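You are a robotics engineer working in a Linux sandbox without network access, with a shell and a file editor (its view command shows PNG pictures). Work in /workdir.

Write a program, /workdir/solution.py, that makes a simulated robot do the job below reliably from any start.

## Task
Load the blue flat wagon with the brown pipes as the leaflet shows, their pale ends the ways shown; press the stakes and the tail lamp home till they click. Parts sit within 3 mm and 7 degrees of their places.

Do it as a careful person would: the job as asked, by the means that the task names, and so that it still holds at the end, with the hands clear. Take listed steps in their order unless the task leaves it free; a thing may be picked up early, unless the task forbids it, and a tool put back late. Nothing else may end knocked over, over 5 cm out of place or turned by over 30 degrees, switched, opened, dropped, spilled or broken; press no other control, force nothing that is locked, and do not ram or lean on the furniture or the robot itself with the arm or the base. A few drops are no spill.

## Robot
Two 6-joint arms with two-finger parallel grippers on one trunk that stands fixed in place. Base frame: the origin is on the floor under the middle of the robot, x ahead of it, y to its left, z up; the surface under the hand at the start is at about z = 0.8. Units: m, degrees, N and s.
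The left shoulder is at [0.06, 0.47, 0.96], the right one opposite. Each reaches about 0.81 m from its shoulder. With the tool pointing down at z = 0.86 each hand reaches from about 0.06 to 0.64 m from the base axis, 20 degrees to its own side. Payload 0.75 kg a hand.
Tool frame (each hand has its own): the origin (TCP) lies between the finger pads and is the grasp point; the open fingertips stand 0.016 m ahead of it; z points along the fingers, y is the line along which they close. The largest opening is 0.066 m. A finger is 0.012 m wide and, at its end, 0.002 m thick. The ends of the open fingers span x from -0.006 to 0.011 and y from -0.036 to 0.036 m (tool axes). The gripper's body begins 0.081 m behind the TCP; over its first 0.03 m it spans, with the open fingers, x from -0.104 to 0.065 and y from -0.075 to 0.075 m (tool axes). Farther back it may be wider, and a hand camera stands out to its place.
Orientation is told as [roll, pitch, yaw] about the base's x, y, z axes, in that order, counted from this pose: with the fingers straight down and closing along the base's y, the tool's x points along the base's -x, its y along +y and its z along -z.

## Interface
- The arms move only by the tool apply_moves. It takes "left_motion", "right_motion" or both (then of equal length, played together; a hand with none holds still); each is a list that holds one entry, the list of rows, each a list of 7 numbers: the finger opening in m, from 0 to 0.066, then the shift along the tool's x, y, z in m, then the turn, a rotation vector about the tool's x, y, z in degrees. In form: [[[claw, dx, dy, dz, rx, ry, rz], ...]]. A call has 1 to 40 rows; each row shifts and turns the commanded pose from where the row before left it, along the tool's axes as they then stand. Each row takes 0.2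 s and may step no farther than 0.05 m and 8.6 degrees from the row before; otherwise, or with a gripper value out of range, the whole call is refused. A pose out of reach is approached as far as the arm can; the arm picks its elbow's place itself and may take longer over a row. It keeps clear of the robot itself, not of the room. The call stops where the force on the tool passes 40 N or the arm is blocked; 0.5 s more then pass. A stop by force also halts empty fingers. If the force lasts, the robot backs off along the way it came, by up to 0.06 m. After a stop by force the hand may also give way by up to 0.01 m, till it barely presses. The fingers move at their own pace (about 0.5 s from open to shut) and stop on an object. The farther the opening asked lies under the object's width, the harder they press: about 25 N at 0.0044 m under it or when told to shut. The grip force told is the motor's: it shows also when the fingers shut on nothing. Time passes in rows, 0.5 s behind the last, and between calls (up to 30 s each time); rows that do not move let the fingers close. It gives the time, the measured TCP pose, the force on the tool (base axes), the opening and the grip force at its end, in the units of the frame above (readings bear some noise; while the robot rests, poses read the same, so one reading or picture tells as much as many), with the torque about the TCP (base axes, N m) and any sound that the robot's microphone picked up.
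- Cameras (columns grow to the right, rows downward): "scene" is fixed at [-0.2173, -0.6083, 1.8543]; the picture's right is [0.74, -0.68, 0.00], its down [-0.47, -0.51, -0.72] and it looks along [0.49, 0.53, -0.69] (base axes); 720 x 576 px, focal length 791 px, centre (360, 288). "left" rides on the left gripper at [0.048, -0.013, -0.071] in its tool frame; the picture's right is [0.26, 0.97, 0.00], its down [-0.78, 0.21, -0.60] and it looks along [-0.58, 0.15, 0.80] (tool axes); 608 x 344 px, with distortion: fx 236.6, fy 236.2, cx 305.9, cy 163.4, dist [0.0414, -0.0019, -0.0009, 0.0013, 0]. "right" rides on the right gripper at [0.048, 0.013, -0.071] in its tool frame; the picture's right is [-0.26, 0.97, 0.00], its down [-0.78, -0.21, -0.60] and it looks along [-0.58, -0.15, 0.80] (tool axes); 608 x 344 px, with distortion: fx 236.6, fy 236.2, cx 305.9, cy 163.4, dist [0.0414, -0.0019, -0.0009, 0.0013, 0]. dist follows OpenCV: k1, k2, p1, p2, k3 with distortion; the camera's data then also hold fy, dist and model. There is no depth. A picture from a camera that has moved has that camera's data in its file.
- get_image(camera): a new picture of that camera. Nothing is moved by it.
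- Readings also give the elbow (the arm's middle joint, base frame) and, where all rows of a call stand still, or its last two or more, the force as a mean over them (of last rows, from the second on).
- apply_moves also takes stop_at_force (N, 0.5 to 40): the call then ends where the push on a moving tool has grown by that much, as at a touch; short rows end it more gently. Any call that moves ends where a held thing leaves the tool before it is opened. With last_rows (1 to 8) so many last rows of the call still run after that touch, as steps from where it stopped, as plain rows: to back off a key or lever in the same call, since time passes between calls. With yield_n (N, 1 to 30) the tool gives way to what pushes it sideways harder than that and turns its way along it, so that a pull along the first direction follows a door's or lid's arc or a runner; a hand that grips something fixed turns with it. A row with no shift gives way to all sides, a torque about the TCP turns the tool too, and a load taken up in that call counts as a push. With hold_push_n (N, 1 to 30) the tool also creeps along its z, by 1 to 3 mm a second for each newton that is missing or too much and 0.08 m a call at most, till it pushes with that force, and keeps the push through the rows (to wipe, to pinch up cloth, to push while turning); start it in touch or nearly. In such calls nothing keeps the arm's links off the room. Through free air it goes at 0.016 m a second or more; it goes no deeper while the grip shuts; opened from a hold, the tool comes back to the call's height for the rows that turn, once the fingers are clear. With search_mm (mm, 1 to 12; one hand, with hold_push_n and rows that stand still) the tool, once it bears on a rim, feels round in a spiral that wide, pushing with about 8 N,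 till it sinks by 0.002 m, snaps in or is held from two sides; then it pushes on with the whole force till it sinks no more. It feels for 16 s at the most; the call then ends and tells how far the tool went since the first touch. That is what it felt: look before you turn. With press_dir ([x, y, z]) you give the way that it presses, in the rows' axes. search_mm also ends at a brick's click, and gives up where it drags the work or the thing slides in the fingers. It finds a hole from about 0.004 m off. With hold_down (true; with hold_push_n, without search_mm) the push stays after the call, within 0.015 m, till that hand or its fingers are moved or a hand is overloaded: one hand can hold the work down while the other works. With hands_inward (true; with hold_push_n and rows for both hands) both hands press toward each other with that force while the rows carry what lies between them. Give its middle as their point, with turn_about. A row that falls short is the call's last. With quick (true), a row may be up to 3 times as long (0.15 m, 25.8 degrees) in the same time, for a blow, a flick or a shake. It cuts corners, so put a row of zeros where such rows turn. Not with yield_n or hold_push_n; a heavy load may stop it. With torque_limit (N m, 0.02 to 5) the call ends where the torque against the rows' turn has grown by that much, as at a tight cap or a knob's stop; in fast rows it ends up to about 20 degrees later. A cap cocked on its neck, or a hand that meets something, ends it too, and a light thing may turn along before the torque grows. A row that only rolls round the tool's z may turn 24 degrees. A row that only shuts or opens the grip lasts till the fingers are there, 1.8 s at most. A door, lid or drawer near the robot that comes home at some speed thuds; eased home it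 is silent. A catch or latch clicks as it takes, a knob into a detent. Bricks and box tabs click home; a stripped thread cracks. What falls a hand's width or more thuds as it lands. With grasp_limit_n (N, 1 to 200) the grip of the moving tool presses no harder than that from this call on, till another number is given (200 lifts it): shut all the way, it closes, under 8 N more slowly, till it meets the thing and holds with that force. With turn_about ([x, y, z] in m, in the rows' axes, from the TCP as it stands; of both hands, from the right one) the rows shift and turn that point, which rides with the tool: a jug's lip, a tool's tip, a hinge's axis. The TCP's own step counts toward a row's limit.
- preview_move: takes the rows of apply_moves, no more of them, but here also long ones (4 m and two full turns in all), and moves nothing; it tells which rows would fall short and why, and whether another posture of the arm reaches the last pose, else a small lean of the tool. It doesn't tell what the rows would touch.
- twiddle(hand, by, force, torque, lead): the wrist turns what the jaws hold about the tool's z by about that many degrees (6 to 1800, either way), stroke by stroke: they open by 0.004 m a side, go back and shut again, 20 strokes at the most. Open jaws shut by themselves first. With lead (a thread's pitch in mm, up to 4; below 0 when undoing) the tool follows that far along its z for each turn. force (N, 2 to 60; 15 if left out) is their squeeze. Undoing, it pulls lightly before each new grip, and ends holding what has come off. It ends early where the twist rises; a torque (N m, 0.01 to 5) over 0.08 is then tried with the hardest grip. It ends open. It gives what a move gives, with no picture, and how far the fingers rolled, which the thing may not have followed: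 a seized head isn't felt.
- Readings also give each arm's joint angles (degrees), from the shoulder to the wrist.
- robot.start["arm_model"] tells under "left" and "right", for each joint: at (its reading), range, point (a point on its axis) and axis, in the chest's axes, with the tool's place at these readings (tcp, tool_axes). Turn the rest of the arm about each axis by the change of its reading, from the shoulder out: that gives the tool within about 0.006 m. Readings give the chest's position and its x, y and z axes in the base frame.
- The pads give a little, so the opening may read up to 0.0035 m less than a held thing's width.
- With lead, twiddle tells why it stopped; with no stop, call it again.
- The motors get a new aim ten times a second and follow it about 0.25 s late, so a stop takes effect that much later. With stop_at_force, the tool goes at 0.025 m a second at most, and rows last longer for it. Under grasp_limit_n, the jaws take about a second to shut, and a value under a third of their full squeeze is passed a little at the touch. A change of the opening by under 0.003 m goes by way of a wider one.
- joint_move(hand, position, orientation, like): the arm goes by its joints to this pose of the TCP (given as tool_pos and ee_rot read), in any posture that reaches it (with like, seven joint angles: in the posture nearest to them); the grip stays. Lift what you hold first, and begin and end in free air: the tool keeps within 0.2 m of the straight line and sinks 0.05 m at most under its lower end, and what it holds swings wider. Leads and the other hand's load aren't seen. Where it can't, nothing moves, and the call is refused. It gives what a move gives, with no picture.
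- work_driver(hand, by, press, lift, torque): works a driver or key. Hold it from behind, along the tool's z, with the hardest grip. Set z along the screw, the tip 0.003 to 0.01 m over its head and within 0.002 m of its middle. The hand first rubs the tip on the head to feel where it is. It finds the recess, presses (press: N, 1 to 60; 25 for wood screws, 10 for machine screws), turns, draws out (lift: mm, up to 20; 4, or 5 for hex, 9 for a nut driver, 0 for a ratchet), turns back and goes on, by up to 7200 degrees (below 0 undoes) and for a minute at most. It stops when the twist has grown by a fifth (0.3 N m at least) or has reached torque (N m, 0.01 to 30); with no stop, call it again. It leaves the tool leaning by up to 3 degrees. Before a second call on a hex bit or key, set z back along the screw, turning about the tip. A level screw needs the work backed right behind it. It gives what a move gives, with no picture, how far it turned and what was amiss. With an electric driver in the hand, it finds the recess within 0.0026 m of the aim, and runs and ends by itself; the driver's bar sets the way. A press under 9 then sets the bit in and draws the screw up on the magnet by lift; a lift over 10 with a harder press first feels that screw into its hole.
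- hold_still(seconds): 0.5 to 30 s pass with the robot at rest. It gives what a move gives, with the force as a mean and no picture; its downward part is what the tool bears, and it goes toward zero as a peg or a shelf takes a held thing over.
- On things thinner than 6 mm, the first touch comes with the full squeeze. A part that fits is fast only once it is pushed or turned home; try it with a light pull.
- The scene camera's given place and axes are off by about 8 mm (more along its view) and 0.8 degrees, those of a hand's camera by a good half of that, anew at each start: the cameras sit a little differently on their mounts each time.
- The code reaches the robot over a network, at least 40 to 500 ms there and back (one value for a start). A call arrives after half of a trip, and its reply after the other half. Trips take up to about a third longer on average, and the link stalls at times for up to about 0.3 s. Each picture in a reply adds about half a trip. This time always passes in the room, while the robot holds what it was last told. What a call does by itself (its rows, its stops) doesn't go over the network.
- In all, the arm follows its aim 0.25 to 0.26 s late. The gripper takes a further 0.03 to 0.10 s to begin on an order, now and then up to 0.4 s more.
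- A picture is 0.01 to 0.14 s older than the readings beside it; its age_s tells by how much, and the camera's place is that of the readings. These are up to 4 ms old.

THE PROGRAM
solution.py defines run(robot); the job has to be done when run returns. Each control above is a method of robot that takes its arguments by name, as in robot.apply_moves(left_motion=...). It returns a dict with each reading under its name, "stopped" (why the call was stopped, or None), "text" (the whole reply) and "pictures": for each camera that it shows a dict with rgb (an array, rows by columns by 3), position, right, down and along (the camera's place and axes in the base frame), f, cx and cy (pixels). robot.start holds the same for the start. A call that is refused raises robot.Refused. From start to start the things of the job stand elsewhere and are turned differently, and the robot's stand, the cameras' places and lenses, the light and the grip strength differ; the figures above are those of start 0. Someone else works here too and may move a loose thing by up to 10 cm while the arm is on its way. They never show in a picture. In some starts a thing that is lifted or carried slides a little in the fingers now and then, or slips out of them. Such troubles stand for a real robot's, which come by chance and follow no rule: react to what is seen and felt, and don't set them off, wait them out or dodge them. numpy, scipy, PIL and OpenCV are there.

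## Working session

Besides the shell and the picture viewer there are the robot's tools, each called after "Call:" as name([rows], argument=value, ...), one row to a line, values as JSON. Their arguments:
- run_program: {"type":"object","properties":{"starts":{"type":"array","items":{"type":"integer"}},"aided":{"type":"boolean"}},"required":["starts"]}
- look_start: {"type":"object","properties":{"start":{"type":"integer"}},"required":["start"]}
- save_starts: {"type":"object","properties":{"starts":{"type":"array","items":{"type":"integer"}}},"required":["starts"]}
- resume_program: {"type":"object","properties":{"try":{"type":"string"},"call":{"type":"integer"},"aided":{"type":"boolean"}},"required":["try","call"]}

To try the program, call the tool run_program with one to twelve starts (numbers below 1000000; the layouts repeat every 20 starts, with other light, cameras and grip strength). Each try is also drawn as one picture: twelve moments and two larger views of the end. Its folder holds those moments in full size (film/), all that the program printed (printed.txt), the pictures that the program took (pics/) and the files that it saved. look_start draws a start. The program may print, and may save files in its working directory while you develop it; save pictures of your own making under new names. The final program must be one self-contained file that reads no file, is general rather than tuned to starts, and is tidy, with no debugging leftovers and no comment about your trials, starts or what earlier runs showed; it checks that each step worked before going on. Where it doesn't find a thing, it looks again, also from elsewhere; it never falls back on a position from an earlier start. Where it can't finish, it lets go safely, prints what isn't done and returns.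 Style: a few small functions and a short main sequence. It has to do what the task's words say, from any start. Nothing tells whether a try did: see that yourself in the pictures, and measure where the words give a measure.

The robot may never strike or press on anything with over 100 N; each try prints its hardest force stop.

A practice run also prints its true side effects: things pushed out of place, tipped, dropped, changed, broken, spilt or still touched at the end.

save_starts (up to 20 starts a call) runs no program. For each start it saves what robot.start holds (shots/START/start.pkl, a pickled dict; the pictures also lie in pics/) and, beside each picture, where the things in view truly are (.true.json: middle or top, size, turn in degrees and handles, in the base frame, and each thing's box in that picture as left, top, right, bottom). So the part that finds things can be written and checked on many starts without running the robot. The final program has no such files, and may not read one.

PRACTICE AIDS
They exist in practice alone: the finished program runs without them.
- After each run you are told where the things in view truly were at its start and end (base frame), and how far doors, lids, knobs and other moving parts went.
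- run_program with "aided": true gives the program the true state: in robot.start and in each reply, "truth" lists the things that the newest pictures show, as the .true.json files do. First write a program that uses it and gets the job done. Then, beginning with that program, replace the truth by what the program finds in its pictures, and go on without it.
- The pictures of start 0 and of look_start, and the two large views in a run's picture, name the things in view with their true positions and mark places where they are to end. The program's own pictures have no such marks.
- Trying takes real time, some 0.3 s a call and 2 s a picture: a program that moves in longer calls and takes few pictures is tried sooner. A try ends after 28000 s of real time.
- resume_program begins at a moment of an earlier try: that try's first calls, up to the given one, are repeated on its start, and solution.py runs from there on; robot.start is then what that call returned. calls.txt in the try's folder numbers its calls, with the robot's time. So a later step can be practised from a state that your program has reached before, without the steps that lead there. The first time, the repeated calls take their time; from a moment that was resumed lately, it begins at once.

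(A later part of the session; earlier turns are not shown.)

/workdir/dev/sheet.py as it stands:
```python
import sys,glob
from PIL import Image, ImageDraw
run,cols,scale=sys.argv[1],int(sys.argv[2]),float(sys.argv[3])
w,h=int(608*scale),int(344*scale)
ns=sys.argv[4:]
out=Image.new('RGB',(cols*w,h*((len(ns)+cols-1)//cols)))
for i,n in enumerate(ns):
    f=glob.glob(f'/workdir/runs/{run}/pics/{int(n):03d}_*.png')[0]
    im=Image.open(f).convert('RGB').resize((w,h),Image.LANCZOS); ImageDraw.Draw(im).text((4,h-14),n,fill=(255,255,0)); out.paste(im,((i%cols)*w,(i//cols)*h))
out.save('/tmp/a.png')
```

```bash
cd /workdir && cat dev/r274c.py; cat src/y_off.py; cat src/h_plan.py
```

```text
from r274 import *
import dv
dv.note=lambda k,*a: print(k,*[np.round(x,2) if isinstance(x,(float,np.ndarray,list)) else x for x in a]) if k in('pinch','plan') else None
b=setup(); L,R=b.arms
others=[Part(SADDLE,shift(-128,y,6)) for y in(33,-15,-63)]+[Part(PIPE,shift(x,y-1,16)@spin('z',-90)) for x,y in CRADLES]+[Part(STAKE,shift(-142,92+46*i,40)@UPRIGHT) for i in range(4)]+[Part(LAMP,shift(-132,369,12)@UPRIGHT)]
p=Part(SADDLE,shift(132.6,-27.7,-8)@spin('z',95)@spin('x',180)); b.loose=others+[p]
print([ (s.pose[:2,3].round().tolist(),round(inset(s.balls()))) for s in layovers(p,b.solids(p),40)])
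steps=leaflet()
for k in range(2):
    m=plan(b,[p],steps[11],steps[:11]); print(m.cost,m.target.roll(),inset(m.target.balls()))
b.loose=others; L.load=Part(SADDLE,squared(SADDLE,m.hold[None])[0]); L.opening=0; L.width=14
dv.travel=lambda *a,**k:None; dv.release=lambda *a:None
dv.glide=lambda arm,t,**k: print('let go',moved(t,arm.load.balls()[[0,5,-1],:3]))
let_go(b,L); print(fitting(b,L,m.target).pose[:3,3])
CAL = {'left': {'errors': [-384.77721062811617, 326.62127451613765, 146.73893997102635, -0.26805846769120495, -0.14925382099298326, -0.03383805983697717, 1.1230974810904386, -0.7147427481373967, 0.3498928453149169, -0.6801385288116054, 0.33771836493204827, 1.147412369874627, -0.00685743046769078, -0.16566404535443688, -0.013950356007423472], 'mount': [[0.2553923634838139, -0.7765736632109732, -0.5759410441019484, 54.03494387760889], [0.9668298016892892, 0.20750840934168105, 0.14893083837115784, -18.191558180093573], [0.0038568432172109215, -0.5948727642610446, 0.8038106239039284, -69.00777090628856], [0.0, 0.0, 0.0, 1.0]], 'tint': [0.09075784683227539, 0.1870427131652832]}, 'right': {'errors': [-380.26348711699853, -615.4996077246395, 146.25885841561757, -0.9470628991527114, -0.12190845979822154, -0.045836319085810096, 2.287679137428712, 0.8048638253311377, -0.5224098470668056, -0.14118828395416996, -1.2368342979126992, -0.4103202900355286, -0.08307405636705477, -0.12088974431442366, -0.020896123747746333], 'mount': [[-0.2595817118067947, -0.7731629754839482, -0.5786504542781093, 42.462415690723894], [0.965718413692215, -0.2092480635979109, -0.1536333080302489, 12.367527037812179], [-0.002297901487636688, -0.5986937958767676, 0.8009746927509139, -67.98859964522242], [0.0, 0.0, 0.0, 1.0]], 'tint': [0.042294979095458984, 0.15525531768798828]}}

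def run(robot):
    robot = Spy(robot)
    robot.start = dict(robot.start); pics = {}
    for name in ("left", "right"):
        r = robot.get_image(camera=name); pics.update(r["pictures"])
    robot.start.update(r); robot.start["pictures"] = pics
    bench, steps = Bench(robot), leaflet()
    for arm in bench.arms:
        for k, v in CAL[arm.name].items(): setattr(arm, k, np.array(v))
        arm.take_command(); arm.look()
    bench.loose = [Part(SADDLE,shift(-128,y,6)) for y in(33,-15,-63)]+[Part(PIPE,shift(x,y-1,16)@spin('z',-90)) for x,y in CRADLES]+[Part(STAKE,shift(-142,92+46*i,40)@UPRIGHT) for i in range(4)]+[Part(LAMP,shift(-132,369,12)@UPRIGHT)]
    bench.find_missing(np.array((80, -50)))
    inner = make_move
    def limited(bench, move):
        if robot.t > 900: raise KeyboardInterrupt
        inner(bench, move)
    globals()["make_move"] = limited
    try: clear_away(bench, steps)
    except KeyboardInterrupt: print("cut")
    bench.make_room()
    print(round(robot.t), robot.n, [(p.pose[:3, 3].round(), round(p.roll())) for p in bench.loose if p.kind is SADDLE])

# ---------------------------------------------------------------- choosing how to hold a part

OUT_OF_REACH, AWKWARD = 1e3, 12.0
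JOINT_RESERVE = np.array([3, 4, 7, 3, 4, 4])
APPROACH, TIPPED, NEARLY_SHUT = 32, 40, 0.3
PLAIN, ASKEW, TOWED = "plain", "askew", "towed"
CHANCE = np.random.default_rng(0)


def tip_hidden(arm, holds):
    """By how many degrees a stake's lower end is outside the part of the picture that the fingers leave clear."""
    x, _, z = (moved(holds, -36 * X[None])[:, 0] - arm.mount[:3, 3]).T
    return np.clip(abs(np.degrees(np.arctan2(-x, z)) - 13) - 7, 0, 12)


def mishap_costs(arm, holds):
    """Holds like those that have just failed are avoided."""
    return sum(0.5 + 1.5 * (norm(untwist(inv(hold) @ holds)) < 15) for hold in arm.failed_holds)


def hold_costs(arm, kind):
    """What speaks against each hold: the part off balance, hard to see or near the palm."""
    palm = arm.balls[arm.balls[:, 4] == 0]
    gap = (distance(moved(inv(kind.holds), palm[:, :3]), kind.solids, 60.0) - palm[:, 3]).min(1)
    pads = (inv(kind.holds) @ PADS)[:, :3, 3]
    costs = OUT_OF_REACH * (gap < 4) + 0.03 * abs(pads[:, 0]) + 0.3 * abs(pads[:, 2])
    if kind is STAKE:
        costs += 0.5 * tip_hidden(arm, kind.holds) + 4 * (arm.name == "right")
    if kind is PIPE:
        costs += 3 * np.maximum(-kind.holds[:, 2, 0] * np.sign(kind.holds[:, 0, 0]) - 0.3, 0)
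    return costs + mishap_costs(arm, kind.holds)


def tool_costs(arm, tools, openings, rise, solids, leeway=0.0, reserve=JOINT_RESERVE):
    """How awkward it is to have the tool at each pose, and on its way there and back."""
    tilt = np.degrees(np.arccos(np.clip(-tools[..., 2, 2], -1, 1)))
    costs, usable, crowding = np.square(tilt / 45), tilt < 70, np.zeros(tilt.shape)
    doubt = np.clip(np.r_[10 - arm.balls[:, 2], np.full(11, 200)] / 30, 0, 8)
    for stage, tool in enumerate([tools, shift(z=rise) @ tools, tools @ shift(z=-15), tools @ shift(z=-APPROACH)]):
        q = arm.solve(tool[usable], reserve)
        usable[usable] = reached = ~np.isnan(q[:, 0])
        q = q[reached]
        centres, radii = arm.body(q, np.broadcast_to(openings, tilt.shape)[usable])
        gaps = distance(centres, solids, 60.0) - radii - doubt
        strain = np.square(np.maximum(60 - q[:, 2], 0) / 15) + np.square(np.maximum(30 - q[:, 4], 0) / 12)
        costs[usable] += (strain + np.square(q[:, 3] / 70) + np.square(q[:, 5] / 150)) / 2 * (stage < 2)
        crowding[usable] = np.maximum(crowding[usable], np.exp(-np.minimum(gaps, 20) / 2).sum(1) / 2)
        usable[usable] = gaps.min(1) > 0.3 - leeway
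    return np.where(usable, costs + crowding, OUT_OF_REACH)


def reach_costs(arm, part, solids, holds, *slack):
    """For each hold, how awkward it is to have a part at its place, and its best pose there."""
    poses = part.pose @ part.kind.turns
    costs = tool_costs(arm, poses[:, None] @ inv(holds), part.opening(), part.rise(), solids, *slack)
    return costs.min(0), poses[costs.argmin(0)]


def reaches(arms, part, solids):
    return [reach_costs(arm, part, solids, part.kind.holds) for arm in arms]


@dataclass(eq=False)
class Move:
    """One arm takes a part, which it thinks of as being at `source`, and puts it at `target`."""
    cost: float
    arm: Arm
    part: Part
    hold: np.ndarray
    source: np.ndarray
    target: Part
    opening: float
    manner: str = PLAIN


def best_move(arms, part, picks, target, places):
    moves = []
    for arm, (pick, sources), (place, _) in zip(arms, picks, places):
        costs = pick + place + hold_costs(arm, part.kind)
        best = costs.argmin()
        moves.append(Move(costs[best], arm, part, part.kind.holds[best], sources[best], target, part.opening()))
    return min(moves, key=lambda move: move.cost)


def inset(points):
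    """How far points keep from the board's near edge, beyond which a part would fall to the floor."""
    return points[..., 0].min(-1) - BOARD[0][0]


def layovers(part, solids, count=8):
    """Free places where a part can be put down and taken up anew."""
    kind, is_lying = part.kind, not part.is_standing()
    x, y, yaw = combinations(range(-170, -84, 14), [*range(-120, 71, 14), 420, 500], range(0, 360, 30))
    fitting = {STAKE: is_lying & (yaw < 180), PIPE: yaw == 90, SADDLE: yaw < 180, LAMP: is_lying | (yaw == 0)}[kind]
    poses = shift(x, y) @ spin("z", yaw) @ kind.rests[-1]
    if kind is LAMP:
        poses[yaw == 0] = (shift(x, y) @ kind.rests[0])[yaw == 0]
    poses = poses[fitting]
    if kind is PIPE:
        poses = np.concatenate([shift(*np.transpose(CRADLES), 16) @ spin("z", 90), poses])
    centres = moved(poses, kind.balls[:, :3])
    gaps = (distance(centres, [solid for solid in solids if solid not in GROUND]) - kind.balls[:, 3]).min(1)
    free = (gaps > 10) & (inset(centres - kind.balls[:, 3:] * X) > 0)
    chosen = []
    for pose in poses[free][np.argsort(-np.minimum(gaps[free], 22), kind="stable")]:
        if all(norm((pose - other)[:3, 3]) + 60 * norm((pose - other)[:3, 0]) > 45 for other in chosen):
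            chosen.append(pose)
    return [Part(kind, pose @ turn) for pose in chosen[:count] for turn in HALF_TURN[:1 + (kind is PIPE)]]


def squared(kind, holds):
    """Holds as they become when the pads shut and turn the part flat to them."""
    across = holds[:, :3, :3] @ np.vstack([kind.turns[:, :3, 1], Z, -Z]).T
    nearest = across[np.arange(len(holds)), :, across[:, 1].argmax(1)]
    turns = unit(np.cross(nearest, Y)) * np.degrees(np.arccos(np.minimum(nearest[:, 1:2], 1)))
    return PADS @ twist(np.c_[0 * turns, turns]) @ inv(PADS) @ holds


def pinch_poses(part, settings):
    place, heading, roll, lean, depth = settings.T
    return (shift(*moved(part.pose, np.outer(place, X)).T) @ spin("z", heading) @ spin("x", roll)
            @ spin("y", 180 + lean) @ shift(-3.6, 0, -depth))


def pinches(part, settings):
    """Tool poses that meet a part askew, the opening that each needs, and how unsure its hold is."""
    tools, (place, _, roll, _, depth) = pinch_poses(part, settings), settings.T
    x, y, z = np.moveaxis(moved(inv(tools) @ part.pose, part.kind.skin), -1, 0)
    low, high = finger_section(z)[:2]
    inside = np.minimum(np.minimum(x - low, high - x), 15 - z)
    sides = [(np.where(chosen, y, 20).min(1), np.where(chosen, y, -20).max(1))
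             for chosen in (inside > -2, (inside > 2) & (z > -8), (inside > 4) & (z > -8))]
    width, gripped, well_gripped = np.diff(sides, axis=1)[:, 0]
    tools = tools @ shift(y=np.mean(sides[0], 0))
    tips = (moved(tools, np.array([(3.6, 0, 16)]))[:, 0, 2] - floor_level(part.pose[0, 3])
            - 4.8 * abs(tools[:, 2, 0]) - (width / 2 + 4) * abs(tools[:, 2, 1]))
    skew = tools[:, :3, 1] @ part.pose[:3, 0]
    shortfalls = [part.width() - gripped, 2 * (0.7 - tips), (part.roll() > TIPPED) * (15.5 - depth),
                  (part.kind is not SADDLE) * (depth + part.width() / 7 - 15.5), (abs(place) - 69) / 2,
                  (part.kind is PIPE) * abs(skew) / 0.1]
    doubts = ((skew / 0.38) ** 4 + np.square(roll / 20) + np.square(width - gripped) / 6
              + np.clip(part.width() - well_gripped, 0, 4) + np.square(np.maximum(shortfalls, 0)).sum(0))
    return tools, abs(width) + 5, doubts


def finger_skin():
    """Points on the outer faces of the shut fingers."""
    z, share, side = combinations(np.arange(-62, 0, 2.5), np.linspace(-0.2, 1.2, 8), (-1, 1))
    low, high, inner, outer = finger_section(z)
    is_outer = abs(share - 0.5) < 0.6
    return np.c_[low + (high - low) * np.clip(share, 0, 1), side * np.where(is_outer, outer, (inner + outer) / 2), z]


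def tight_costs(arm, tools, openings, part, solids):
    """Tool costs where room is short: board and leaflet may be grazed, but a light push tips the wagon."""
    grazed = {LEAFLET: LEAFLET.at(shift(y=7)), **{solid: solid.at(shift(z=-4)) for solid in FLOOR}}
    costs = tool_costs(arm, tools, openings, part.rise(), [grazed.get(solid, solid) for solid in solids], 9)
    usable, skin = costs < OUT_OF_REACH, finger_skin()
    skin = skin + np.multiply.outer(np.broadcast_to(openings, costs.shape)[usable] / 2, np.sign(skin) * Y)
    for weight, things in ((10, WAGON), (4, CHOCKS)):
        costs[usable] += weight * np.exp(-distance(moved(tools[usable], skin), things, 12.0).min(1) / 1.5)
    return costs


def best_pinches(arm, part, solids, count=6000, spreads=(6, 5, 4, 3, 2, 1.5, 1, 0)):
    """Costs, holds and openings of good pinches, found by trying many and varying the best."""
    kind = part.kind
    settings = (0, 0, 0, 0, 13.5) + (kind.skin[:, 0].max(), 180, 36, 60, 5) * CHANCE.uniform(-1, 1, (100 * count, 5))
    tools = pinch_poses(part, settings)
    usable = (abs(tools[:, :3, 1] @ part.pose[:3, 0]) < 0.7) & ~np.isnan(arm.solve(tools, JOINT_RESERVE)[:, 0])
    if not usable.any():
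        return np.array([OUT_OF_REACH]), kind.holds[:1], [WIDE_OPEN]
    settings = settings[usable][:4 * count]
    settings = settings[np.argsort(pinches(part, settings)[2])[:count]]
    for spread in spreads:
        tools, openings, doubts = pinches(part, settings)
        holds = inv(tools) @ part.pose
        overhead = distance(moved(tools @ squared(kind, holds), kind.balls[:, :3]) + 38 * Z, solids)
        costs = doubts + np.maximum(9 - overhead, 0).sum(1) / 8 + tight_costs(arm, tools, openings, part, solids)
        best = np.argsort(costs + mishap_costs(arm, holds))[:count // 100]
        changes = spread * np.array([0.6, 1.5, 1, 1, 0.3]) * CHANCE.normal(size=(25, len(best), 5))
        settings = np.vstack([settings[best], *(settings[best] + changes)])
    note("pinch", arm.name, costs[best[0]], doubts[best[0]], settings[0], openings[best[0]], np.degrees(np.arcsin(tools[best[0], :3, 1] @ part.pose[:3, 0])), overhead[best[0]].min()) if count > 5000 else None  # DBG
    return costs[best], holds[best], openings[best]


def leeway_for(part):
    """How much closer than usual the fingers may come to things where a part is put down askew."""
    return 3.5 if part.roll() > TIPPED else 1.5


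def dig_out(bench, part, solids, extra):
    """The best move that pinches a hemmed-in or fallen part askew and puts it in the open."""
    moves, leeway = [], leeway_for(part)
    picks = [best_pinches(arm, part, solids) for arm in bench.arms]
    for spot in layovers(part, solids + bench.clutter, 40):
        later = least_effort(bench, spot, solids + extra) + abs(spot.pose[1, 3]) / 300
        later += (part.roll() > TIPPED) * max(28 - inset(spot.balls()), 0) / 3
        for (arm, (costs, holds, openings)), target in itertools.product(zip(bench.arms, picks), tipping(part, spot)):
            totals = costs + later + reach_costs(arm, target, solids, squared(part.kind, holds), leeway)[0]
            totals += mishap_costs(arm, holds)
            best = totals.argmin()
            moves.append(Move(totals[best], arm, part, holds[best], part.pose, target, openings[best], ASKEW))
    return min(moves, key=lambda move: move.cost, default=None)


def hooks(arm, part, solids, count=300000):
    """Costs and tool poses of good ways to set the shut fingertips into a saddle's eye or behind a pipe's end."""
    end, way = CHANCE.choice((-1, 1), (2, count))
    place, rise, least_lean = (38, 5, 16) if part.kind is SADDLE else (84, 8, 0)
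    heading, roll, lean = CHANCE.uniform((-180, -35, least_lean), (180, 35, 50), (count, 3)).T
    tools = shift(z=rise) @ pinch_poses(part, np.c_[place * end, heading, roll, way * lean, np.full(count, 16)])
    if part.kind is SADDLE:
        tools, doubts = tools @ shift(x=3.2 * way), np.square(roll / 30) + np.square(np.maximum(24 - lean, 0) / 8)
    else:
        flanks = moved(inv(part.pose) @ tools, np.array([(-4, 0, 8), (10, 0, 8), (3.5, -6, 8), (3.5, 6, 8)]))
        doubts = np.square(np.maximum(79 - (end[:, None] * flanks[..., 0]).min(1), 0))
    usable = np.flatnonzero(~np.isnan(arm.solve(tools, JOINT_RESERVE)[:, 0]))[:12000]
    tools, doubts = tools[usable], doubts[usable]
    costs = doubts + mishap_costs(arm, inv(tools) @ part.pose) + tight_costs(arm, tools, NEARLY_SHUT, part, solids) / 2
    best = np.argsort(costs)[:400]
    return costs[best], tools[best]


def can_slide(part, spot, solids):
    balls = np.linspace(part.balls(), spot.balls(), 6)
    gaps = (distance(balls[..., :3], [solid for solid in solids if solid not in FLOOR]) - balls[..., 3]).min(1)
    return gaps.min() > min(gaps[0] - 0.5, 0) and BOARD[0][0] + 12 < spot.pose[0, 3] < BOARD[0][1] - 12


def tow_costs(arm, part, tools, step, solids):
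    """What speaks against a step: a saddle's eye must stay over the board, and a pipe can only be pushed."""
    tips = moved(tools, 16 * Z[None])[:, 0]
    if part.kind is SADDLE:
        is_wrong = tips[:, 0] + max(step[0, 3], 0) > BOARD[0][1] - 4
    else:
        is_wrong = (tips - part.pose[:3, 3]) @ step[:3, 3] > 0
    vias = np.linspace(np.eye(4), step, 5)[1:]
    on_the_way = [tight_costs(arm, via @ tools, NEARLY_SHUT, part, solids) for via in vias]
    return np.max(on_the_way, 0) / 2 + OUT_OF_REACH * is_wrong + norm(step[:3, 3]) / 40


def pinch_effort(bench, part, solids):
    return min(best_pinches(arm, part, solids, 1500, (6, 4, 2, 0))[0].min() for arm in bench.arms)


def tow_away(bench, part, solids):
    """The best move that slides a saddle or a pipe over the board to where it is easier to pinch."""
    if part.kind not in (PIPE, SADDLE) or part.roll() > TIPPED or not 0 < part.pose[2, 3] < 14:
        return None
    lengths, turn = ((9, 18, 32, 50), 30) if part.kind is SADDLE else ((26, 34, 50), 180)
    ways = (spin("z", np.arange(0, 360, turn)) @ part.pose)[:, :2, 0]
    steps = [shift(*length * way) for length in lengths for way in ways]
    least, best = pinch_effort(bench, part, solids) + AWKWARD / 3 * any(arm.failed_holds for arm in bench.arms), None
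    for arm in bench.arms:
        costs, tools = hooks(arm, part, solids)
        for step in steps if (costs < AWKWARD).any() else ():
            spot, totals = Part(part.kind, step @ part.pose), costs + tow_costs(arm, part, tools, step, solids)
            if can_slide(part, spot, solids) and totals.min() < min(least, AWKWARD):
                total, hold = totals.min() + pinch_effort(bench, spot, solids), inv(tools[totals.argmin()]) @ part.pose
                if total < least:
                    least, best = total, Move(total + AWKWARD / 3, arm, part, hold, part.pose, spot, NEARLY_SHUT, TOWED)
                    note("tow", arm.name, least, totals.min(), least - totals.min(), step[:2, 3])  # DBG
    return best


def tipping(part, spot):
    """How a part is put on a spot: a saddle on its side or back goes on its edge, to fall a quarter turn."""
    if part.roll() < TIPPED:
        return [spot]
    roll, rise = (43, 3) if part.roll() < 135 else (125, 3.5)
    return [Part(SADDLE, shift(z=rise) @ spot.pose @ spin("x", way * roll)) for way in (-1, 1)]


def least_effort(bench, part, solids):
    return min(costs.min() for costs, _ in reaches(bench.arms, part, solids))


def plan(bench, parts, home, coming=()):
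    """The first move of the cheapest way to bring one of the parts home, by a layover if need be.

    `coming` are the parts that will be on the wagon by the time this one goes there.
    """
    arms, kind, extra = bench.arms, home.kind, solids_of(coming)
    at_home = reaches(arms, home, bench.solids(parts[0] if len(parts) == 1 else None) + extra)
    if kind is LAMP:  # the left hand would have to lean close over the pipes
        at_home[0][0][:] += AWKWARD
    moves = [best_move(arms, part, reaches(arms, part, bench.solids(part) + extra), home, at_home) for part in parts]
    best = min(moves, key=lambda move: move.cost)
    least = best.cost
    if least > AWKWARD:
        at_parts = [reaches(arms, part, bench.solids(part)) for part in parts]
        solids = bench.solids(parts[0] if len(parts) == 1 else None)
        spots = layovers(min(parts, key=Part.is_standing), solids + bench.clutter, 8 if kind in (PIPE, SADDLE) else 16)
        if kind is PIPE and home.pose[0, 3] > 0 and not coming:
            spots.append(Part(kind, shift(x=-2 * home.pose[0, 3]) @ home.pose))
        for spot in spots:
            at_spot = reaches(arms, spot, solids)
            second = best_move(arms, spot, reaches(arms, spot, solids + extra) if coming else at_spot, home, at_home)
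            for part, at_part in zip(parts, at_parts):
                first = best_move(arms, part, at_part, spot, at_spot)
                if first.cost + second.cost + 3 < least:
                    least, best = first.cost + second.cost + 3, first
    for part in parts if least > 2 * AWKWARD else ():
        ways_out = [dig_out(bench, part, bench.solids(part), extra)]
        if not ways_out[0] or ways_out[0].cost > 0.75 * AWKWARD:
            ways_out.append(tow_away(bench, part, bench.solids(part)))
        for move in filter(None, ways_out):
            if move.cost + AWKWARD / 3 < least:
                least, best = move.cost + AWKWARD / 3, move
    note("plan", kind.name, best.arm.name, best.manner, least, best.target is home, (inv(best.hold) @ PADS)[:3, 3], best.source[:3, 3], best.target.pose[:3, 3], inv(best.hold)[:3, 1])  # DBG
    if least >= OUT_OF_REACH:
        raise Setback(f"no {kind.name} can be brought to its place")
    return best


def leaflet():
    """The parts at their places on the wagon, in the order of the leaflet's steps."""
    steps = [Part(STAKE, shift(x, y, STAKE_TOP - 40) @ UPRIGHT) for x, y in SOCKETS]
    for layer, pale_way in enumerate((-90, 90, -90)):
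        height = 67.6 + 26.6 * layer
        steps += [Part(PIPE, shift(x, 0, height) @ spin("z", pale_way)) for x in (19, -19)]
        if layer < 2:
            steps += [Part(SADDLE, shift(0, y, height + 16.5)) for y in (-42, 42)]
    return steps + [Part(LAMP, shift(*PIN, DECK + 13) @ UPRIGHT)]
```

```bash
cd /workdir && cat src/i_handle.py src/j_main.py; cat dev/r274.py
```

```text
# ---------------------------------------------------------------- taking and placing

IN_PADS, GENTLE = np.array([1, 0, 1, 0, 1, 0]), 6


def glide(arm, *tools, step=4.0, touching=False):
    """Takes the tool through poses along straight lines."""
    legs = [straight(arm, start, end, step) for start, end in zip((arm.tool(), *tools), tools)]
    arm.follow(np.vstack(legs), touching)


def is_holding(arm, kind):
    return kind.width - 4.5 < arm.width < kind.width + 7 and arm.opening == 0


def clearest_view(arm, part, options, solids):
    """The picture that shows most of a part; an option is a posture, an opening and a cost."""
    view = copy.deepcopy(arm.last_view)

    def worth(option):
        view.q, view.width, cost = option
        arm.locate(view)
        return part.edges(view, solids, np.eye(4))[1] - cost

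    if not options:
        raise Setback(f"the {part.kind.name} cannot be looked at")
    q, opening, _ = max(options, key=worth)
    travel(arm, q, solids + part.solids())
    arm.grip(opening)
    return arm.look()


def near_views(arm, move, solids):
    """Ways to look at a part from near the place where the fingers go in."""
    options = []
    for opening, back, rise in itertools.product((WIDE_OPEN, move.opening), (90, 60, 32), (0, 35, 80)):
        q = arm.solve(shift(z=rise) @ move.source @ inv(move.hold) @ shift(z=-back))
        if not np.isnan(q[0]) and min(clearance(arm, q, solids, width) for width in (opening, arm.opening)) > 5:
            options.append((q, opening, 0.004 * (rise + abs(back - 80))))
    return options


def far_views(arm, part, solids):
    q, tilt = viewpoints(arm, part.pose[:3, 3], (150, 190, 230), solids)
    return [(q[k], arm.opening, tilt[k] / 200 + norm(q[k] - arm.q) / 600) for k in CHANCE.permutation(len(q))[:120]]


def look_closely(move, part, solids):
    """Fits a part that is about to be taken; where much of it is hidden, from two sides."""
    arm, spread, everything = move.arm, (2.5, 2.5, 0.7, 0.7, 0.7, 2.5), solids + part.solids()
    views = [clearest_view(arm, part, near_views(arm, move, everything) or far_views(arm, part, everything), solids)]
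    fit = fit_resting(views, part, spread, solids)
    if fit.seen < 0.6 and part.kind is SADDLE:
        note("first", (fit.pose - part.pose)[:3, 3], fit.share, fit.seen)  # DBG
        with contextlib.suppress(Setback):
            views.append(clearest_view(arm, part, far_views(arm, part, everything), solids))
            fit = fit_resting(views, part, spread, solids)
    note("before", part.kind.name, (fit.pose - part.pose)[:3, 3], fit.share, fit.seen)  # DBG
    note("overlay", views[-1].number, part.kind.name, fit.pose, None)  # DBG
    return fit


def approach(bench, move):
    """Looks at the part from close by and goes up to it; returns the part as seen and the tool's pose at it."""
    arm, kind, solids = move.arm, move.part.kind, bench.solids(move.part)
    part = Part(kind, move.source)
    fit = look_closely(move, part, solids)
    if fit.share < 0.4 and not part.is_on_wagon():
        bench.loose.remove(move.part)
        raise Setback(f"the {kind.name} is not where it was")
    part.pose = move.part.pose = fit.pose
    if part.pose[:3, 0] @ move.source[:3, 0] < 0:
        raise Setback("the pipe lies the other way round")
    tool = part.pose @ inv(move.hold)
    arm.grip(move.opening)
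    travel(arm, arm.solve(tool @ shift(z=-APPROACH)), solids + part.solids(), 8)
    bench.loose.remove(move.part)
    return part, tool


def tow(bench, move):
    """Slides a part over the board with the shut fingertips; the target becomes the place that it gets to."""
    arm, (part, tool) = move.arm, approach(bench, move)
    step, move.target.pose = shift(*(move.target.pose - part.pose)[:2, 3]), part.pose
    if come_to(arm, shift(z=5) @ tool):
        glide(arm, shift(z=-2.5) @ tool, step=1.5, touching=True)
        note("hooked", (arm.tool() - tool)[:3, 3], arm.force)  # DBG
        resting = shift(z=(arm.tool() - tool)[2, 3] - 0.6) @ tool
        glide(arm, resting, step @ resting, step=1.5, touching=True)
        note("towed", (arm.tool() - step @ tool)[:3, 3], arm.force)  # DBG
        way = (arm.tool() - tool)[:2, 3]
        move.target.pose = shift(*way * max(1 - 3 / norm(way), 0)) @ part.pose
    away = shift(*-3 * (part.kind is PIPE) * unit(step[:2, 3])) @ arm.tool()
    glide(arm, away, shift(z=8) @ away, shift(z=8) @ away @ shift(z=-APPROACH), step=3, touching=True)
    arm.failed_holds.append(move.hold)


def take(bench, move):
    """Grips a part and notes how it sits in the fingers."""
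    arm, kind, (part, tool) = move.arm, move.part.kind, approach(bench, move)
    if come_to(arm, tool):
        arm.grip(0, GENTLE if move.manner is ASKEW else FULL_SQUEEZE)
        note("gripped", arm.width, (arm.tool() @ PADS - tool @ PADS)[:3, 3], arm.force)  # DBG
    if not is_holding(arm, kind):
        release(arm, part)
        raise Setback(f"the fingers did not get the {kind.name}")
    offset = untwist(inv(arm.tool() @ PADS) @ part.pose @ inv(move.hold) @ PADS)
    arm.hold = squared(kind, PADS @ twist([offset * IN_PADS]) @ inv(PADS) @ move.hold)[0]
    arm.load, arm.unturned = Part(kind, arm.hold), Part(kind, inv(arm.tool()) @ part.pose)
    if kind is PIPE:
        arm.grip(0)


def come_to(arm, tool):
    """Brings the pads exactly to their place, unless something is in the way."""
    glide(arm, tool @ shift(z=-26), tool @ shift(z=-1.5))
    aim = tool
    for attempt, (enough, too_far) in enumerate(((1.2, np.inf), (1.2, 7), (1.4, 6), (1.8, 5), (2.5, 4.5), (3.5, 3.5))):
        left = ((tool - arm.tool()) @ PADS)[:3, 3]
        if norm(left) <= enough:
            break
        if norm(left) > too_far:
            note("blocked", left, arm.force)  # DBG
            return False
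        aim = shift(*0.5 * (attempt > 0) * np.clip(left, -2.5, 2.5)) @ aim
        glide(arm, aim, touching=attempt > 0 or norm(left) > 3)
    if norm((aim - tool)[:3, 3]) > 1.5:  # or the hand would spring past its place as the fingers shut
        glide(arm, tool, touching=True)
    note("came", attempt, left, ((tool - arm.tool()) @ PADS)[:3, 3])  # DBG
    return True


def lift(arm, part, solids):
    """Lifts the load clear; from the board it is first drawn away from what it could catch on."""
    tool, balls, things = arm.tool(), arm.load_balls(), [solid for solid in solids if solid not in GROUND]
    gap = (distance(moved(shift(z=(8, 24, 40)) @ tool, balls[:, :3]), things) - balls[:, 3]).min()
    if gap > 9 or part.is_on_wagon() or part.is_standing():
        return glide(arm, shift(z=part.rise()) @ tool, step=6)
    pads = shift(*(tool @ PADS)[:3, 3])
    changes = np.linspace(0, 1, 1200)[:, None] * (18, 22, 0, 0, 0, 16) * CHANCE.normal(size=(1200, 6))
    tools = np.stack([shift(z=height) @ pads @ twist(share * changes) @ inv(pads) @ tool
                      for share, height in ((0.2, 5), (0.6, 7), (1, 8), (1, 22), (1, 36), (1, 50))], 1)
    q = arm.solve(tools)
    usable = ~np.isnan(q).any((1, 2)) | ~changes.any(1)
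    changes, tools, (centres, radii) = changes[usable], tools[usable], arm.body(np.nan_to_num(q[usable]), arm.width)
    hand_gaps = (distance(centres, solids, 60.0) - radii).min(2)
    load_gaps = (distance(moved(tools, balls[:, :3]), things) - balls[:, 3]).min(2)
    costs = (np.exp(1 - hand_gaps / 2).sum(1) + np.exp(1.5 - load_gaps / 3.5) @ (0, 0.1, 0.3, 1, 1, 1)
             + norm(changes) / 40)
    note("way out", changes[costs.argmin()], costs.min(), costs[0], hand_gaps[costs.argmin()], load_gaps[costs.argmin()])  # DBG
    best = costs.argmin()
    if load_gaps[best, 3:].min() < 1:
        glide(arm, shift(z=-7) @ tools[best, 2], step=3, touching=True)
        release(arm, part)
        raise Setback(f"the {part.kind.name} could only be drawn aside")
    glide(arm, *tools[best, [0, 2, 5]], step=3, touching=True)


def release(arm, part):
    """Takes the pressure off, opens the fingers and backs away."""
    arm.follow(arm.q[None], touching=True)
    arm.grip(max(part.opening(), arm.width + 6))
    arm.load = None
    path = straight(arm, arm.tool(), arm.tool() @ shift(z=-APPROACH))
    arm.follow(np.vstack([arm.q, path[~np.isnan(path[:, 0])]]))


def see_load(arm, view, solids):
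    """Fits the load's pose in the fingers, allowing that it may have slid."""
    kind, tool = arm.load.kind, arm.tool(view.q)
    arm.locate(view, [arm.side])

    def fit_from(along, across, turn, spread):
        pose = tool @ PADS @ spin("y", turn) @ inv(PADS) @ arm.hold @ shift(along, 0, across)
        return fit_part([view], Part(kind, pose), tool @ PADS, spread, solids)

    fit = fit_from(0, 0, 0, (1, 0.3, 1, 0.4, 0.4 if kind is LAMP else 1.5, 0.4))
    slides = list(itertools.product((0, -7, 7), (0, -6, 6), (0, -10, 10)))
    if fit.share < 0.45:
        slides += itertools.product((-39, -31, -23, -15, 15, 23, 31, 39), [0], (0, -10, 10))
    fits = [fit_from(*start, (3, 0.3, 3, 0.4, 6, 0.4)) for start in slides]
    slid = max(fits, key=lambda fit: fit.merit + fit.support)
    show = lambda f: untwist(inv(PADS) @ inv(tool) @ f.pose @ inv(arm.hold) @ PADS)[::2]  # DBG
    note("inhand", show(fit), fit.share, fit.support, fit.merit, "slid", show(slid), slid.share, slid.support, slid.merit)  # DBG
    if min(slid.merit - fit.merit, slid.support - fit.support) > 6 and slid.share > 0.36:
        fit, arm.hold = slid, inv(tool) @ slid.pose
    arm.load.pose, arm.unturned = inv(tool) @ fit.pose, None
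    arm.locate(view)
    return Part(kind, fit.pose)


def see_wagon(bench, view, solids):
    """Where the wagon seems to be in a picture that also shows further solids."""
    stakes = [other for other in bench.loaded if other.kind is STAKE]
    fit = fit_wagon(view, bench.solids() + solids, (1, 1, 1, 0.3, 0.3, 0.3), blurs=FINE, stakes=stakes)
    note("local", untwist(fit.pose), fit.support, fit.share)  # DBG
    return fit.pose


def fitting(bench, arm, target):
    """The target, turned as suits the way that the load sits in the fingers."""
    slack = leeway_for(target) + 1, 0.4 * JOINT_RESERVE
    (cost,), (pose,) = reach_costs(arm, target, bench.solids(), arm.load.pose[None], *slack)
    if cost >= OUT_OF_REACH:
        raise Setback(f"the {target.kind.name} does not sit right in the fingers")
    return Part(target.kind, pose)


def sight(bench, arm, target):
    """Sees the load in the fingers; returns the pose that a target seems to have from here."""
    if not is_holding(arm, arm.load.kind):
        raise Setback(f"the {arm.load.kind.name} has slipped out of the fingers")
    view, hold = arm.look(), arm.hold
    held = see_load(arm, view, bench.solids())
    if arm.hold is not hold:
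        fitting(bench, arm, target)
    wagon = see_wagon(bench, view, held.solids())
    note("overlay", view.number, held.kind.name, held.pose, wagon)  # DBG
    return wagon @ target.pose


def miss(arm, goal):
    """How far the load is from a pose, with the height taken at its higher end."""
    ends = arm.load.kind.balls[[0, -1], :3]
    offsets = moved(arm.tool() @ arm.load.pose, ends) - moved(goal, ends)
    return np.r_[offsets[:, :2].mean(0), offsets[:, 2].max()]


def lower(arm, goal, *heights, step=2.0, touching=True):
    glide(arm, *[shift(z=height) @ goal @ inv(arm.load.pose) for height in heights], step=step, touching=touching)
    note("lower", heights, miss(arm, goal), arm.force)  # DBG
    return miss(arm, goal)


def rub(arm, goal, height):
    """Rubs the load in small circles over what it has caught on, so that it drops in where it can."""
    radii, angles = np.linspace(0.6, 1.8, 36), np.linspace(0, 1080, 36)
    offsets = shift(*(radii[:, None] * spin("z", angles)[:, :3, 0] + height * Z).T)
    arm.follow(arm.solve(offsets @ goal @ inv(arm.load.pose)), touching=True)
    return lower(arm, goal, height)


def feed_in(arm, aim, gate, seat):
    """Lowers the load past the height where it meets a hole or a pin, trying a little aside where it catches.

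    `aim` sights the pose it is to get; `seat` takes it the rest of the way and tells whether it is home.
    """
    goal, left = aim(), np.zeros(3)
    for attempt in range(12):
        lower(arm, goal, gate + 7, step=3, touching=False)
        x, y, yaw = CHANCE.normal(size=3) * np.clip(0.25 * (attempt - 1), 0, 0.8) - np.clip(left, -2, 2) * (0.5, 0.5, 0)
        goal = aim()
        goal = shift(*goal[:3, 3] + (x, y, 0)) @ spin("z", 0.5 * yaw) @ shift(*-goal[:3, 3]) @ goal
        left = lower(arm, goal, gate + 4, gate - 8, step=1.2)
        height = left[2]
        if height > gate - 3.5 and attempt > 1 and arm.load.kind is not STAKE:
            height = rub(arm, goal, gate - 8)[2]
        if height < gate - 3.5 and seat(arm, goal):
            return
    raise Setback(f"the {arm.load.kind.name} does not go in")


def set_down(arm, goal):
    return lower(arm, goal, 3, -2)[2] < 4


def press_home(arm, goal):
    for height in (-1, -4, -7, -11):
        if not arm.has_clicked and miss(arm, goal)[2] < 7.5:
            lower(arm, goal, height)
    return arm.has_clicked


def slide(arm, length):
    """Moves a pipe along its grooves until the readings show that it has gone that far."""
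    goal = aim = shift(y=length, z=0.7) @ arm.tool()
    for attempt in range(5):
        left = ((goal - arm.tool()) @ PADS)[1, 3]
        if abs(left) < 0.5:
            break
        aim = shift(y=np.clip(left, -1.5, 1.5) * (attempt > 0)) @ aim
        glide(arm, aim, step=1.5, touching=True)
        note("slide", length, ((goal - arm.tool()) @ PADS)[:3, 3], arm.force)  # DBG


def lay_pipe(bench, arm, target):
    lower(arm, sight(bench, arm, target), 20, step=3, touching=False)
    goal = sight(bench, arm, target)
    if lower(arm, goal, 6)[2] < 9:
        lower(arm, goal, -0.5)
    if miss(arm, goal)[2] > 17:
        raise Setback("the pipe does not go in")
    slide(arm, -miss(arm, goal)[1])


def put(bench, arm, target):
    """Puts the load down and lets go of it."""
    target, arm.has_clicked = fitting(bench, arm, target), False
    travel(arm, arm.solve(shift(z=target.rise()) @ target.pose @ inv(arm.load.pose)), bench.solids())
    if not target.is_on_wagon():
        lower(arm, target.pose, 10, -0.5)
    elif target.kind is PIPE:
        lay_pipe(bench, arm, target)
    elif target.kind is SADDLE:
        feed_in(arm, lambda: sight(bench, arm, target), STAKE_TOP + 4 - target.pose[2, 3], set_down)
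    else:
        feed_in(arm, lambda: sight(bench, arm, target), SOCKET_TOP - DECK - 0.5, press_home)
    release(arm, target)


def let_go(bench, arm):
    """Lets go of the load just above a free place on the board, however it sits in the fingers."""
    balls = np.vstack([arm.load_balls(), (3.5, 0, 10, 7)])
    spots = [spot.pose[:2, 3] for spot in layovers(Part(SADDLE, np.eye(4)), bench.solids() + bench.clutter, 40)]
    places = shift(*np.transpose(spots or LOOKOUTS[:2]), 1 + (balls[:, 2] + balls[:, 3]).max())
    tools = (places[:, None] @ headings(PIPE)[::6] @ spin("y", 180) @ shift(*-balls[:, :2].mean(0))).reshape(-1, 4, 4)
    q = arm.solve(tools, JOINT_RESERVE)
    gaps = clearance(arm, np.nan_to_num(q), [solid for solid in bench.solids() if solid not in GROUND])
    gaps = np.minimum(gaps, inset(moved(tools, balls[:, :3])) - 15)
    tool = tools[np.where(np.isnan(q[:, 0]), -np.inf, gaps).argmax()]
    travel(arm, arm.solve(shift(z=30) @ tool), bench.solids())
    glide(arm, tool, touching=True)
    release(arm, arm.load)


def check_spot(bench, move):
    """Makes sure that nothing has come to lie where a part is to be put down on the board."""
    arm, spot = move.arm, move.target
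    colours = ColourMap(look_at(arm, spot.pose[:3, 3], (190, 230), bench.solids()), arm.tint, bench.solids())
    points = moved(spot.pose, spot.kind.skin)
    names = ["brown", "yellow", "red"] + ["wood"] * int(distance(points, CRADLE_BLOCKS).min() > 5)
    points = points[distance(points, move.part.solids()) > 25]
    covered = sum(evidence([colours], name, points) for name in names) > 0.5
    note("spot", covered.sum(), len(points))  # DBG
    if covered.sum() > 8:
        bench.clutter += spot.solids()
        bench.loose = [part for part in bench.loose if norm((part.pose - spot.pose)[:3, 3]) > 160]
        raise Setback(f"something lies where the {spot.kind.name} was to be put down")


def inspect(bench, arm, target):
    """A part as a steep picture shows it, or None if neither arm sees it at its place."""
    is_pipe = target.kind is PIPE
    point, lengths = moved(target.pose, 50 * is_pipe * X[None])[0], (150, 190)

    def effort(viewer):
        return steepest_viewpoint(viewer, point, lengths, bench.solids() + target.solids())[0] + 8 * (viewer is not arm)

    for viewer in sorted(bench.arms, key=effort):
        with contextlib.suppress(Setback):
            bench.make_room(viewer, target.solids())
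            view = look_at(viewer, point, lengths, bench.solids() + target.solids())
            held = Part(STAKE, viewer.tool() @ viewer.load.pose).solids() if viewer.load else []
            wagon = see_wagon(bench, view, target.solids() + held)
            solids = [solid.at(wagon) for solid in bench.solids()] + held
            expected = Part(target.kind, wagon @ target.pose)
            fit = fit_resting([view], expected, (2, 2.5, 1, 1, 1, 2), solids, range(-24, 25, 6))
            note("inspect", viewer.name, target.kind.name, (inv(wagon) @ fit.pose - target.pose)[:3, 3], (inv(wagon) @ fit.pose - target.pose)[:3, 0] * 57, fit.share, fit.seen)  # DBG
            note("overlay", view.number, target.kind.name, fit.pose, wagon)  # DBG
            if fit.share > 0.35 and fit.seen > 0.25:
                return Part(target.kind, inv(wagon) @ fit.pose)
    return None


# ---------------------------------------------------------------- the job

def is_in_line(part, home):
    """Whether a part lies at its place on the wagon, or only too far along it."""
    offset = abs(part.pose - home.pose)
    return home.is_on_wagon() and offset[0, 3] < 4 and offset[2, 3] < 6 and offset[:3, 0].max() < 0.12


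def is_fast(move):
    """Whether a stake or the lamp has clicked home."""
    return move.arm.has_clicked and move.target.kind in (STAKE, LAMP) and move.target.is_on_wagon()


def carry(bench, move):
    """Makes a move; after a mishap the hand is freed first."""
    arm, move.arm.has_clicked = move.arm, False
    bench.make_room(arm)
    if move.manner is TOWED:
        return tow(bench, move)
    if not move.target.is_on_wagon():
        check_spot(bench, move)
    try:
        take(bench, move)
        if move.part.kind is PIPE and is_in_line(move.part, move.target):
            slide(arm, (move.target.pose - move.part.pose)[1, 3])
            release(arm, move.target)
        else:
            lift(arm, move.part, bench.solids())
            note("lifted", arm.width, arm.force)  # DBG
            put(bench, arm, move.target)
        arm.failed_holds.clear()
    except Setback:
        free_hand(bench, move)
        raise


def put_back(bench, arm, source):
    """Puts the load back where it came from, or else somewhere on the board."""
    with contextlib.suppress(Setback):
        if is_holding(arm, source.kind):
            glide(arm, shift(z=Part(source.kind, arm.tool() @ arm.load.pose).rise()) @ arm.tool())
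    for place in [source] + layovers(source, bench.solids() + bench.clutter):
        with contextlib.suppress(Setback):
            if arm.load and is_holding(arm, source.kind):
                put(bench, arm, place)
    if arm.load and is_holding(arm, source.kind):
        let_go(bench, arm)


def free_hand(bench, move):
    """After a mishap, puts down what the hand still holds and opens it."""
    arm = move.arm
    arm.failed_holds.append(move.hold)
    with contextlib.suppress(Setback):
        if arm.load and not is_fast(move):
            put_back(bench, arm, move.part)
    if arm.opening == 0:
        release(arm, move.part)


def hemmed_in(bench, steps):
    """The loose parts that would be hard to take once the wagon is loaded."""
    return [part for part in bench.loose if part.kind is not STAKE
            and least_effort(bench, part, bench.solids(part) + solids_of(steps)) > AWKWARD / 2]


def can_wait(move, coming):
    """Whether a part can as well be towed later, when fewer things lie around it."""
    q = move.arm.solve(move.source @ inv(move.hold))
    return move.manner is TOWED and clearance(move.arm, q, solids_of(coming), move.opening) > 20


def clear_away(bench, steps):
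    """Moves parts that the load would hem in into the open."""
    staying = []
    for _ in range(16):
        part = next((part for part in hemmed_in(bench, steps) if part not in staying), None)
        if not part:
            break
        staying.append(part)
        last = max(index for index, step in enumerate(steps) if step.kind is part.kind)
        with contextlib.suppress(Setback):
            move = plan(bench, [part], steps[last], steps[:last])
            if can_wait(move, steps[:last]):
                bench.waiting.append(part)
            elif move.target is not steps[last] and move.cost < 4 * AWKWARD:
                staying.remove(part)
                make_move(bench, move)


def choices(bench, kind):
    """The parts to choose from: one that lies on something goes first, then pipes that hem in a saddle."""
    parts = [part for part in bench.loose if part.kind is kind]
    if not parts:
        raise Setback(f"no {kind.name} is to be found")
    top = max(parts, key=lambda part: part.pose[2, 3])
    if top.pose[2, 3] > kind.rests[0][2, 3] + 6:
        return [top]
    waiting = solids_of(part for part in bench.waiting if part.kind is SADDLE)
    near = [part for part in parts if distance(part.balls()[:, :3], waiting, 60.0).min() < 50]
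    return near if near and kind is PIPE else parts


def is_home(part, home, tolerance):
    return is_in_line(part, home) and abs(part.pose - home.pose)[1, 3] < (tolerance if part.kind is PIPE else 4)


def take_stock(bench, arm, place, is_likely=True):
    """Notes how a part lies that was let go at a place, or else searches for it."""
    missing = bench.missing(place.kind)
    can_be_told = place.roll() < TIPPED and not (place.kind is LAMP and place.is_on_wagon())
    part = inspect(bench, arm, place) if can_be_told else None
    if part and part.kind is PIPE and is_in_line(part, place):
        part.pose = shift(y=(part.pose - place.pose)[1, 3]) @ place.pose
    if part:
        return bench.loose.append(part)
    bench.find_missing(place.pose[:3, 3])
    if is_likely and place.is_on_wagon() and bench.missing(place.kind) == missing:
        print(f"A {place.kind.name} that was put on the wagon shows neither there nor anywhere else.")
        bench.loose.append(Part(place.kind, place.pose))


def make_move(bench, move):
    """Makes a move and finds out how things lie after it."""
    arm, target, went_well = move.arm, move.target, True
    try:
        carry(bench, move)
    except Setback as setback:
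        report(setback)
        went_well = False
    is_near = norm((arm.tool() - target.pose)[:2, 3]) < 90
    if is_fast(move):
        bench.loaded.append(target)
    elif went_well or is_near and target.is_on_wagon() and bench.missing(target.kind):
        take_stock(bench, arm, target, went_well)
    else:
        bench.find_missing(arm.tool()[:3, 3])


def bring_home(bench, home, tolerance=1.15):
    """Brings a part to its place on the wagon; returns how many moves that took."""
    for moves in range(14):
        for part in [part for part in bench.loose if part.kind is home.kind and part.kind in (PIPE, SADDLE)]:
            if is_home(part, home, min(tolerance + 0.2 * moves, 2.5)):
                bench.loose.remove(part)
                bench.loaded.append(home)
        if home in bench.loaded:
            return moves
        if bench.missing(home.kind):
            bench.find_missing(home.pose[:3, 3])
        make_move(bench, plan(bench, choices(bench, home.kind), home))
    raise Setback(f"a {home.kind.name} could not be put in place")


def recheck(bench, pipes):
    """Looks whether two pipes still lie at their places; moving one back may shift the other."""
    for turn, home in zip(range(5), itertools.cycle(pipes)):
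        bench.loaded.remove(home)
        take_stock(bench, bench.right, home)
        if bring_home(bench, home, 1.8) == 0 and turn > 0:
            return


def stand_clear(bench, arm):
    """Puts down what a hand may still hold, and draws it back."""
    with contextlib.suppress(Setback, arm.robot.Refused):
        if arm.load:
            let_go(bench, arm)
        rest(arm, bench.solids())


def run(robot):
    robot = Spy(robot)  # DBG
    bench, steps = Bench(robot), leaflet()
    try:
        bench.get_bearings()
        clear_away(bench, steps)
        for home in steps:
            bring_home(bench, home)
        recheck(bench, steps[-3:-1])
        print("The wagon is loaded.")
    except (Setback, robot.Refused) as problem:
        left_over = ", ".join(step.kind.name for step in steps if step not in bench.loaded)
        print(f"Not finished: {problem}. Still to go on the wagon: {left_over}.")
    for arm in bench.arms:
        stand_clear(bench, arm)
    print(round(robot.t), robot.n, round(time.process_time()))  # DBG
import sys,json; sys.path.insert(0,'/workdir/tools')
from dv import *
RUN='/workdir/runs/048_start274/pics/'
def pic(n):
    f=glob.glob(RUN+'%03d_*.png'%n); f=[x for x in f if 'scene' not in x]
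    return [(x[:-4].split('_')[-1],dict(json.load(open(x[:-4]+'.json')),rgb=cv2.imread(x)[:,:,::-1].copy())) for x in f]
def mk(arm,n,width=66):
    p=dict(pic(n))[arm.name]
    v=View(p,joints(arm.side,arm.told_camera(p)@inv(arm.given_mount)),width); arm.locate(v); v.n=n; arm.last_view=v; return v
def setup():
    st=Stub(14); b=Bench(st)
    p=dict(pic(0))
    if os.path.exists('/tmp/cal274.pkl'):
        C=pickle.load(open('/tmp/cal274.pkl','rb'))
        for a in b.arms:
            for k,v in C[a.name].items(): setattr(a,k,v)
        return b
    C={}
    for a,ns,known in((b.left,(5,7,10,12,15,18,20,23,27,30),None),(b.right,(48,50,53,55,58,62,64,67),1)):
        vs=[mk(a,n) for n in ns[:2]]; print(a.find_fingers(vs))
        for v in vs[::-1]:
            a.locate(v); fit=search_wagon(v,(500,100),250) if known is None else search_wagon(v,-(b.left.errors[:2]-b.left.shoulder[:2]),70)
            if fit:
                a.errors[:2]-=fit.pose[:2,3]; seen=inv(v.pose)@fit.pose; a.locate(v); fit.pose=v.pose@seen; a.calibrate(v,fit); break
        for k,n in enumerate(ns[2:]):
            v=mk(a,n); vs.append(v); fit=search_wagon(v,(0,0),36) if k<3 else fit_wagon(v,WAGON,(5,5,5,2,2,2))
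            if fit:
                fit=fit_wagon(v,WAGON+[LEAFLET],(20,20,20,5,5,5),fit.pose,FINE); print(n,untwist(fit.pose),round(fit.share,2))
                if fit.support>60 and fit.share>.35: a.calibrate(v,fit)
        for v in vs: a.locate(v)
        a.tint=board_tint(vs); C[a.name]={k:getattr(a,k) for k in('errors','mount','tint')}
    pickle.dump(C,open('/tmp/cal274.pkl','wb')); return b
if __name__=='__main__':
    b=setup(); ims=[]
    true=Part(SADDLE,shift(129,-27,-8)@spin('z',-82)@spin('x',180))
    extra=[box((99,99),(-300,300),(-14,0)),box((145,250),(-300,300),(-14,-14)),FIXTURES[-1]]
    for n in(159,175,187,202):
        v=mk(b.left,n,66 if n in(175,202) else 20); im=wire(v,extra,k=1.5); ims.append(label(wire(v,true.solids(),im,k=1.5,col=(0,0,255)),n))
    mont(ims,'/tmp/a.png',2)
```

```bash
cd /workdir && python dev/sheet.py 048_start273 2 1.0 530 532 540 542 2>&1 | tail -2; cat runs/048_start273/printed.txt | tail -12
```

```text
Setback: the fingers did not get the saddle.
The wagon is loaded.
```

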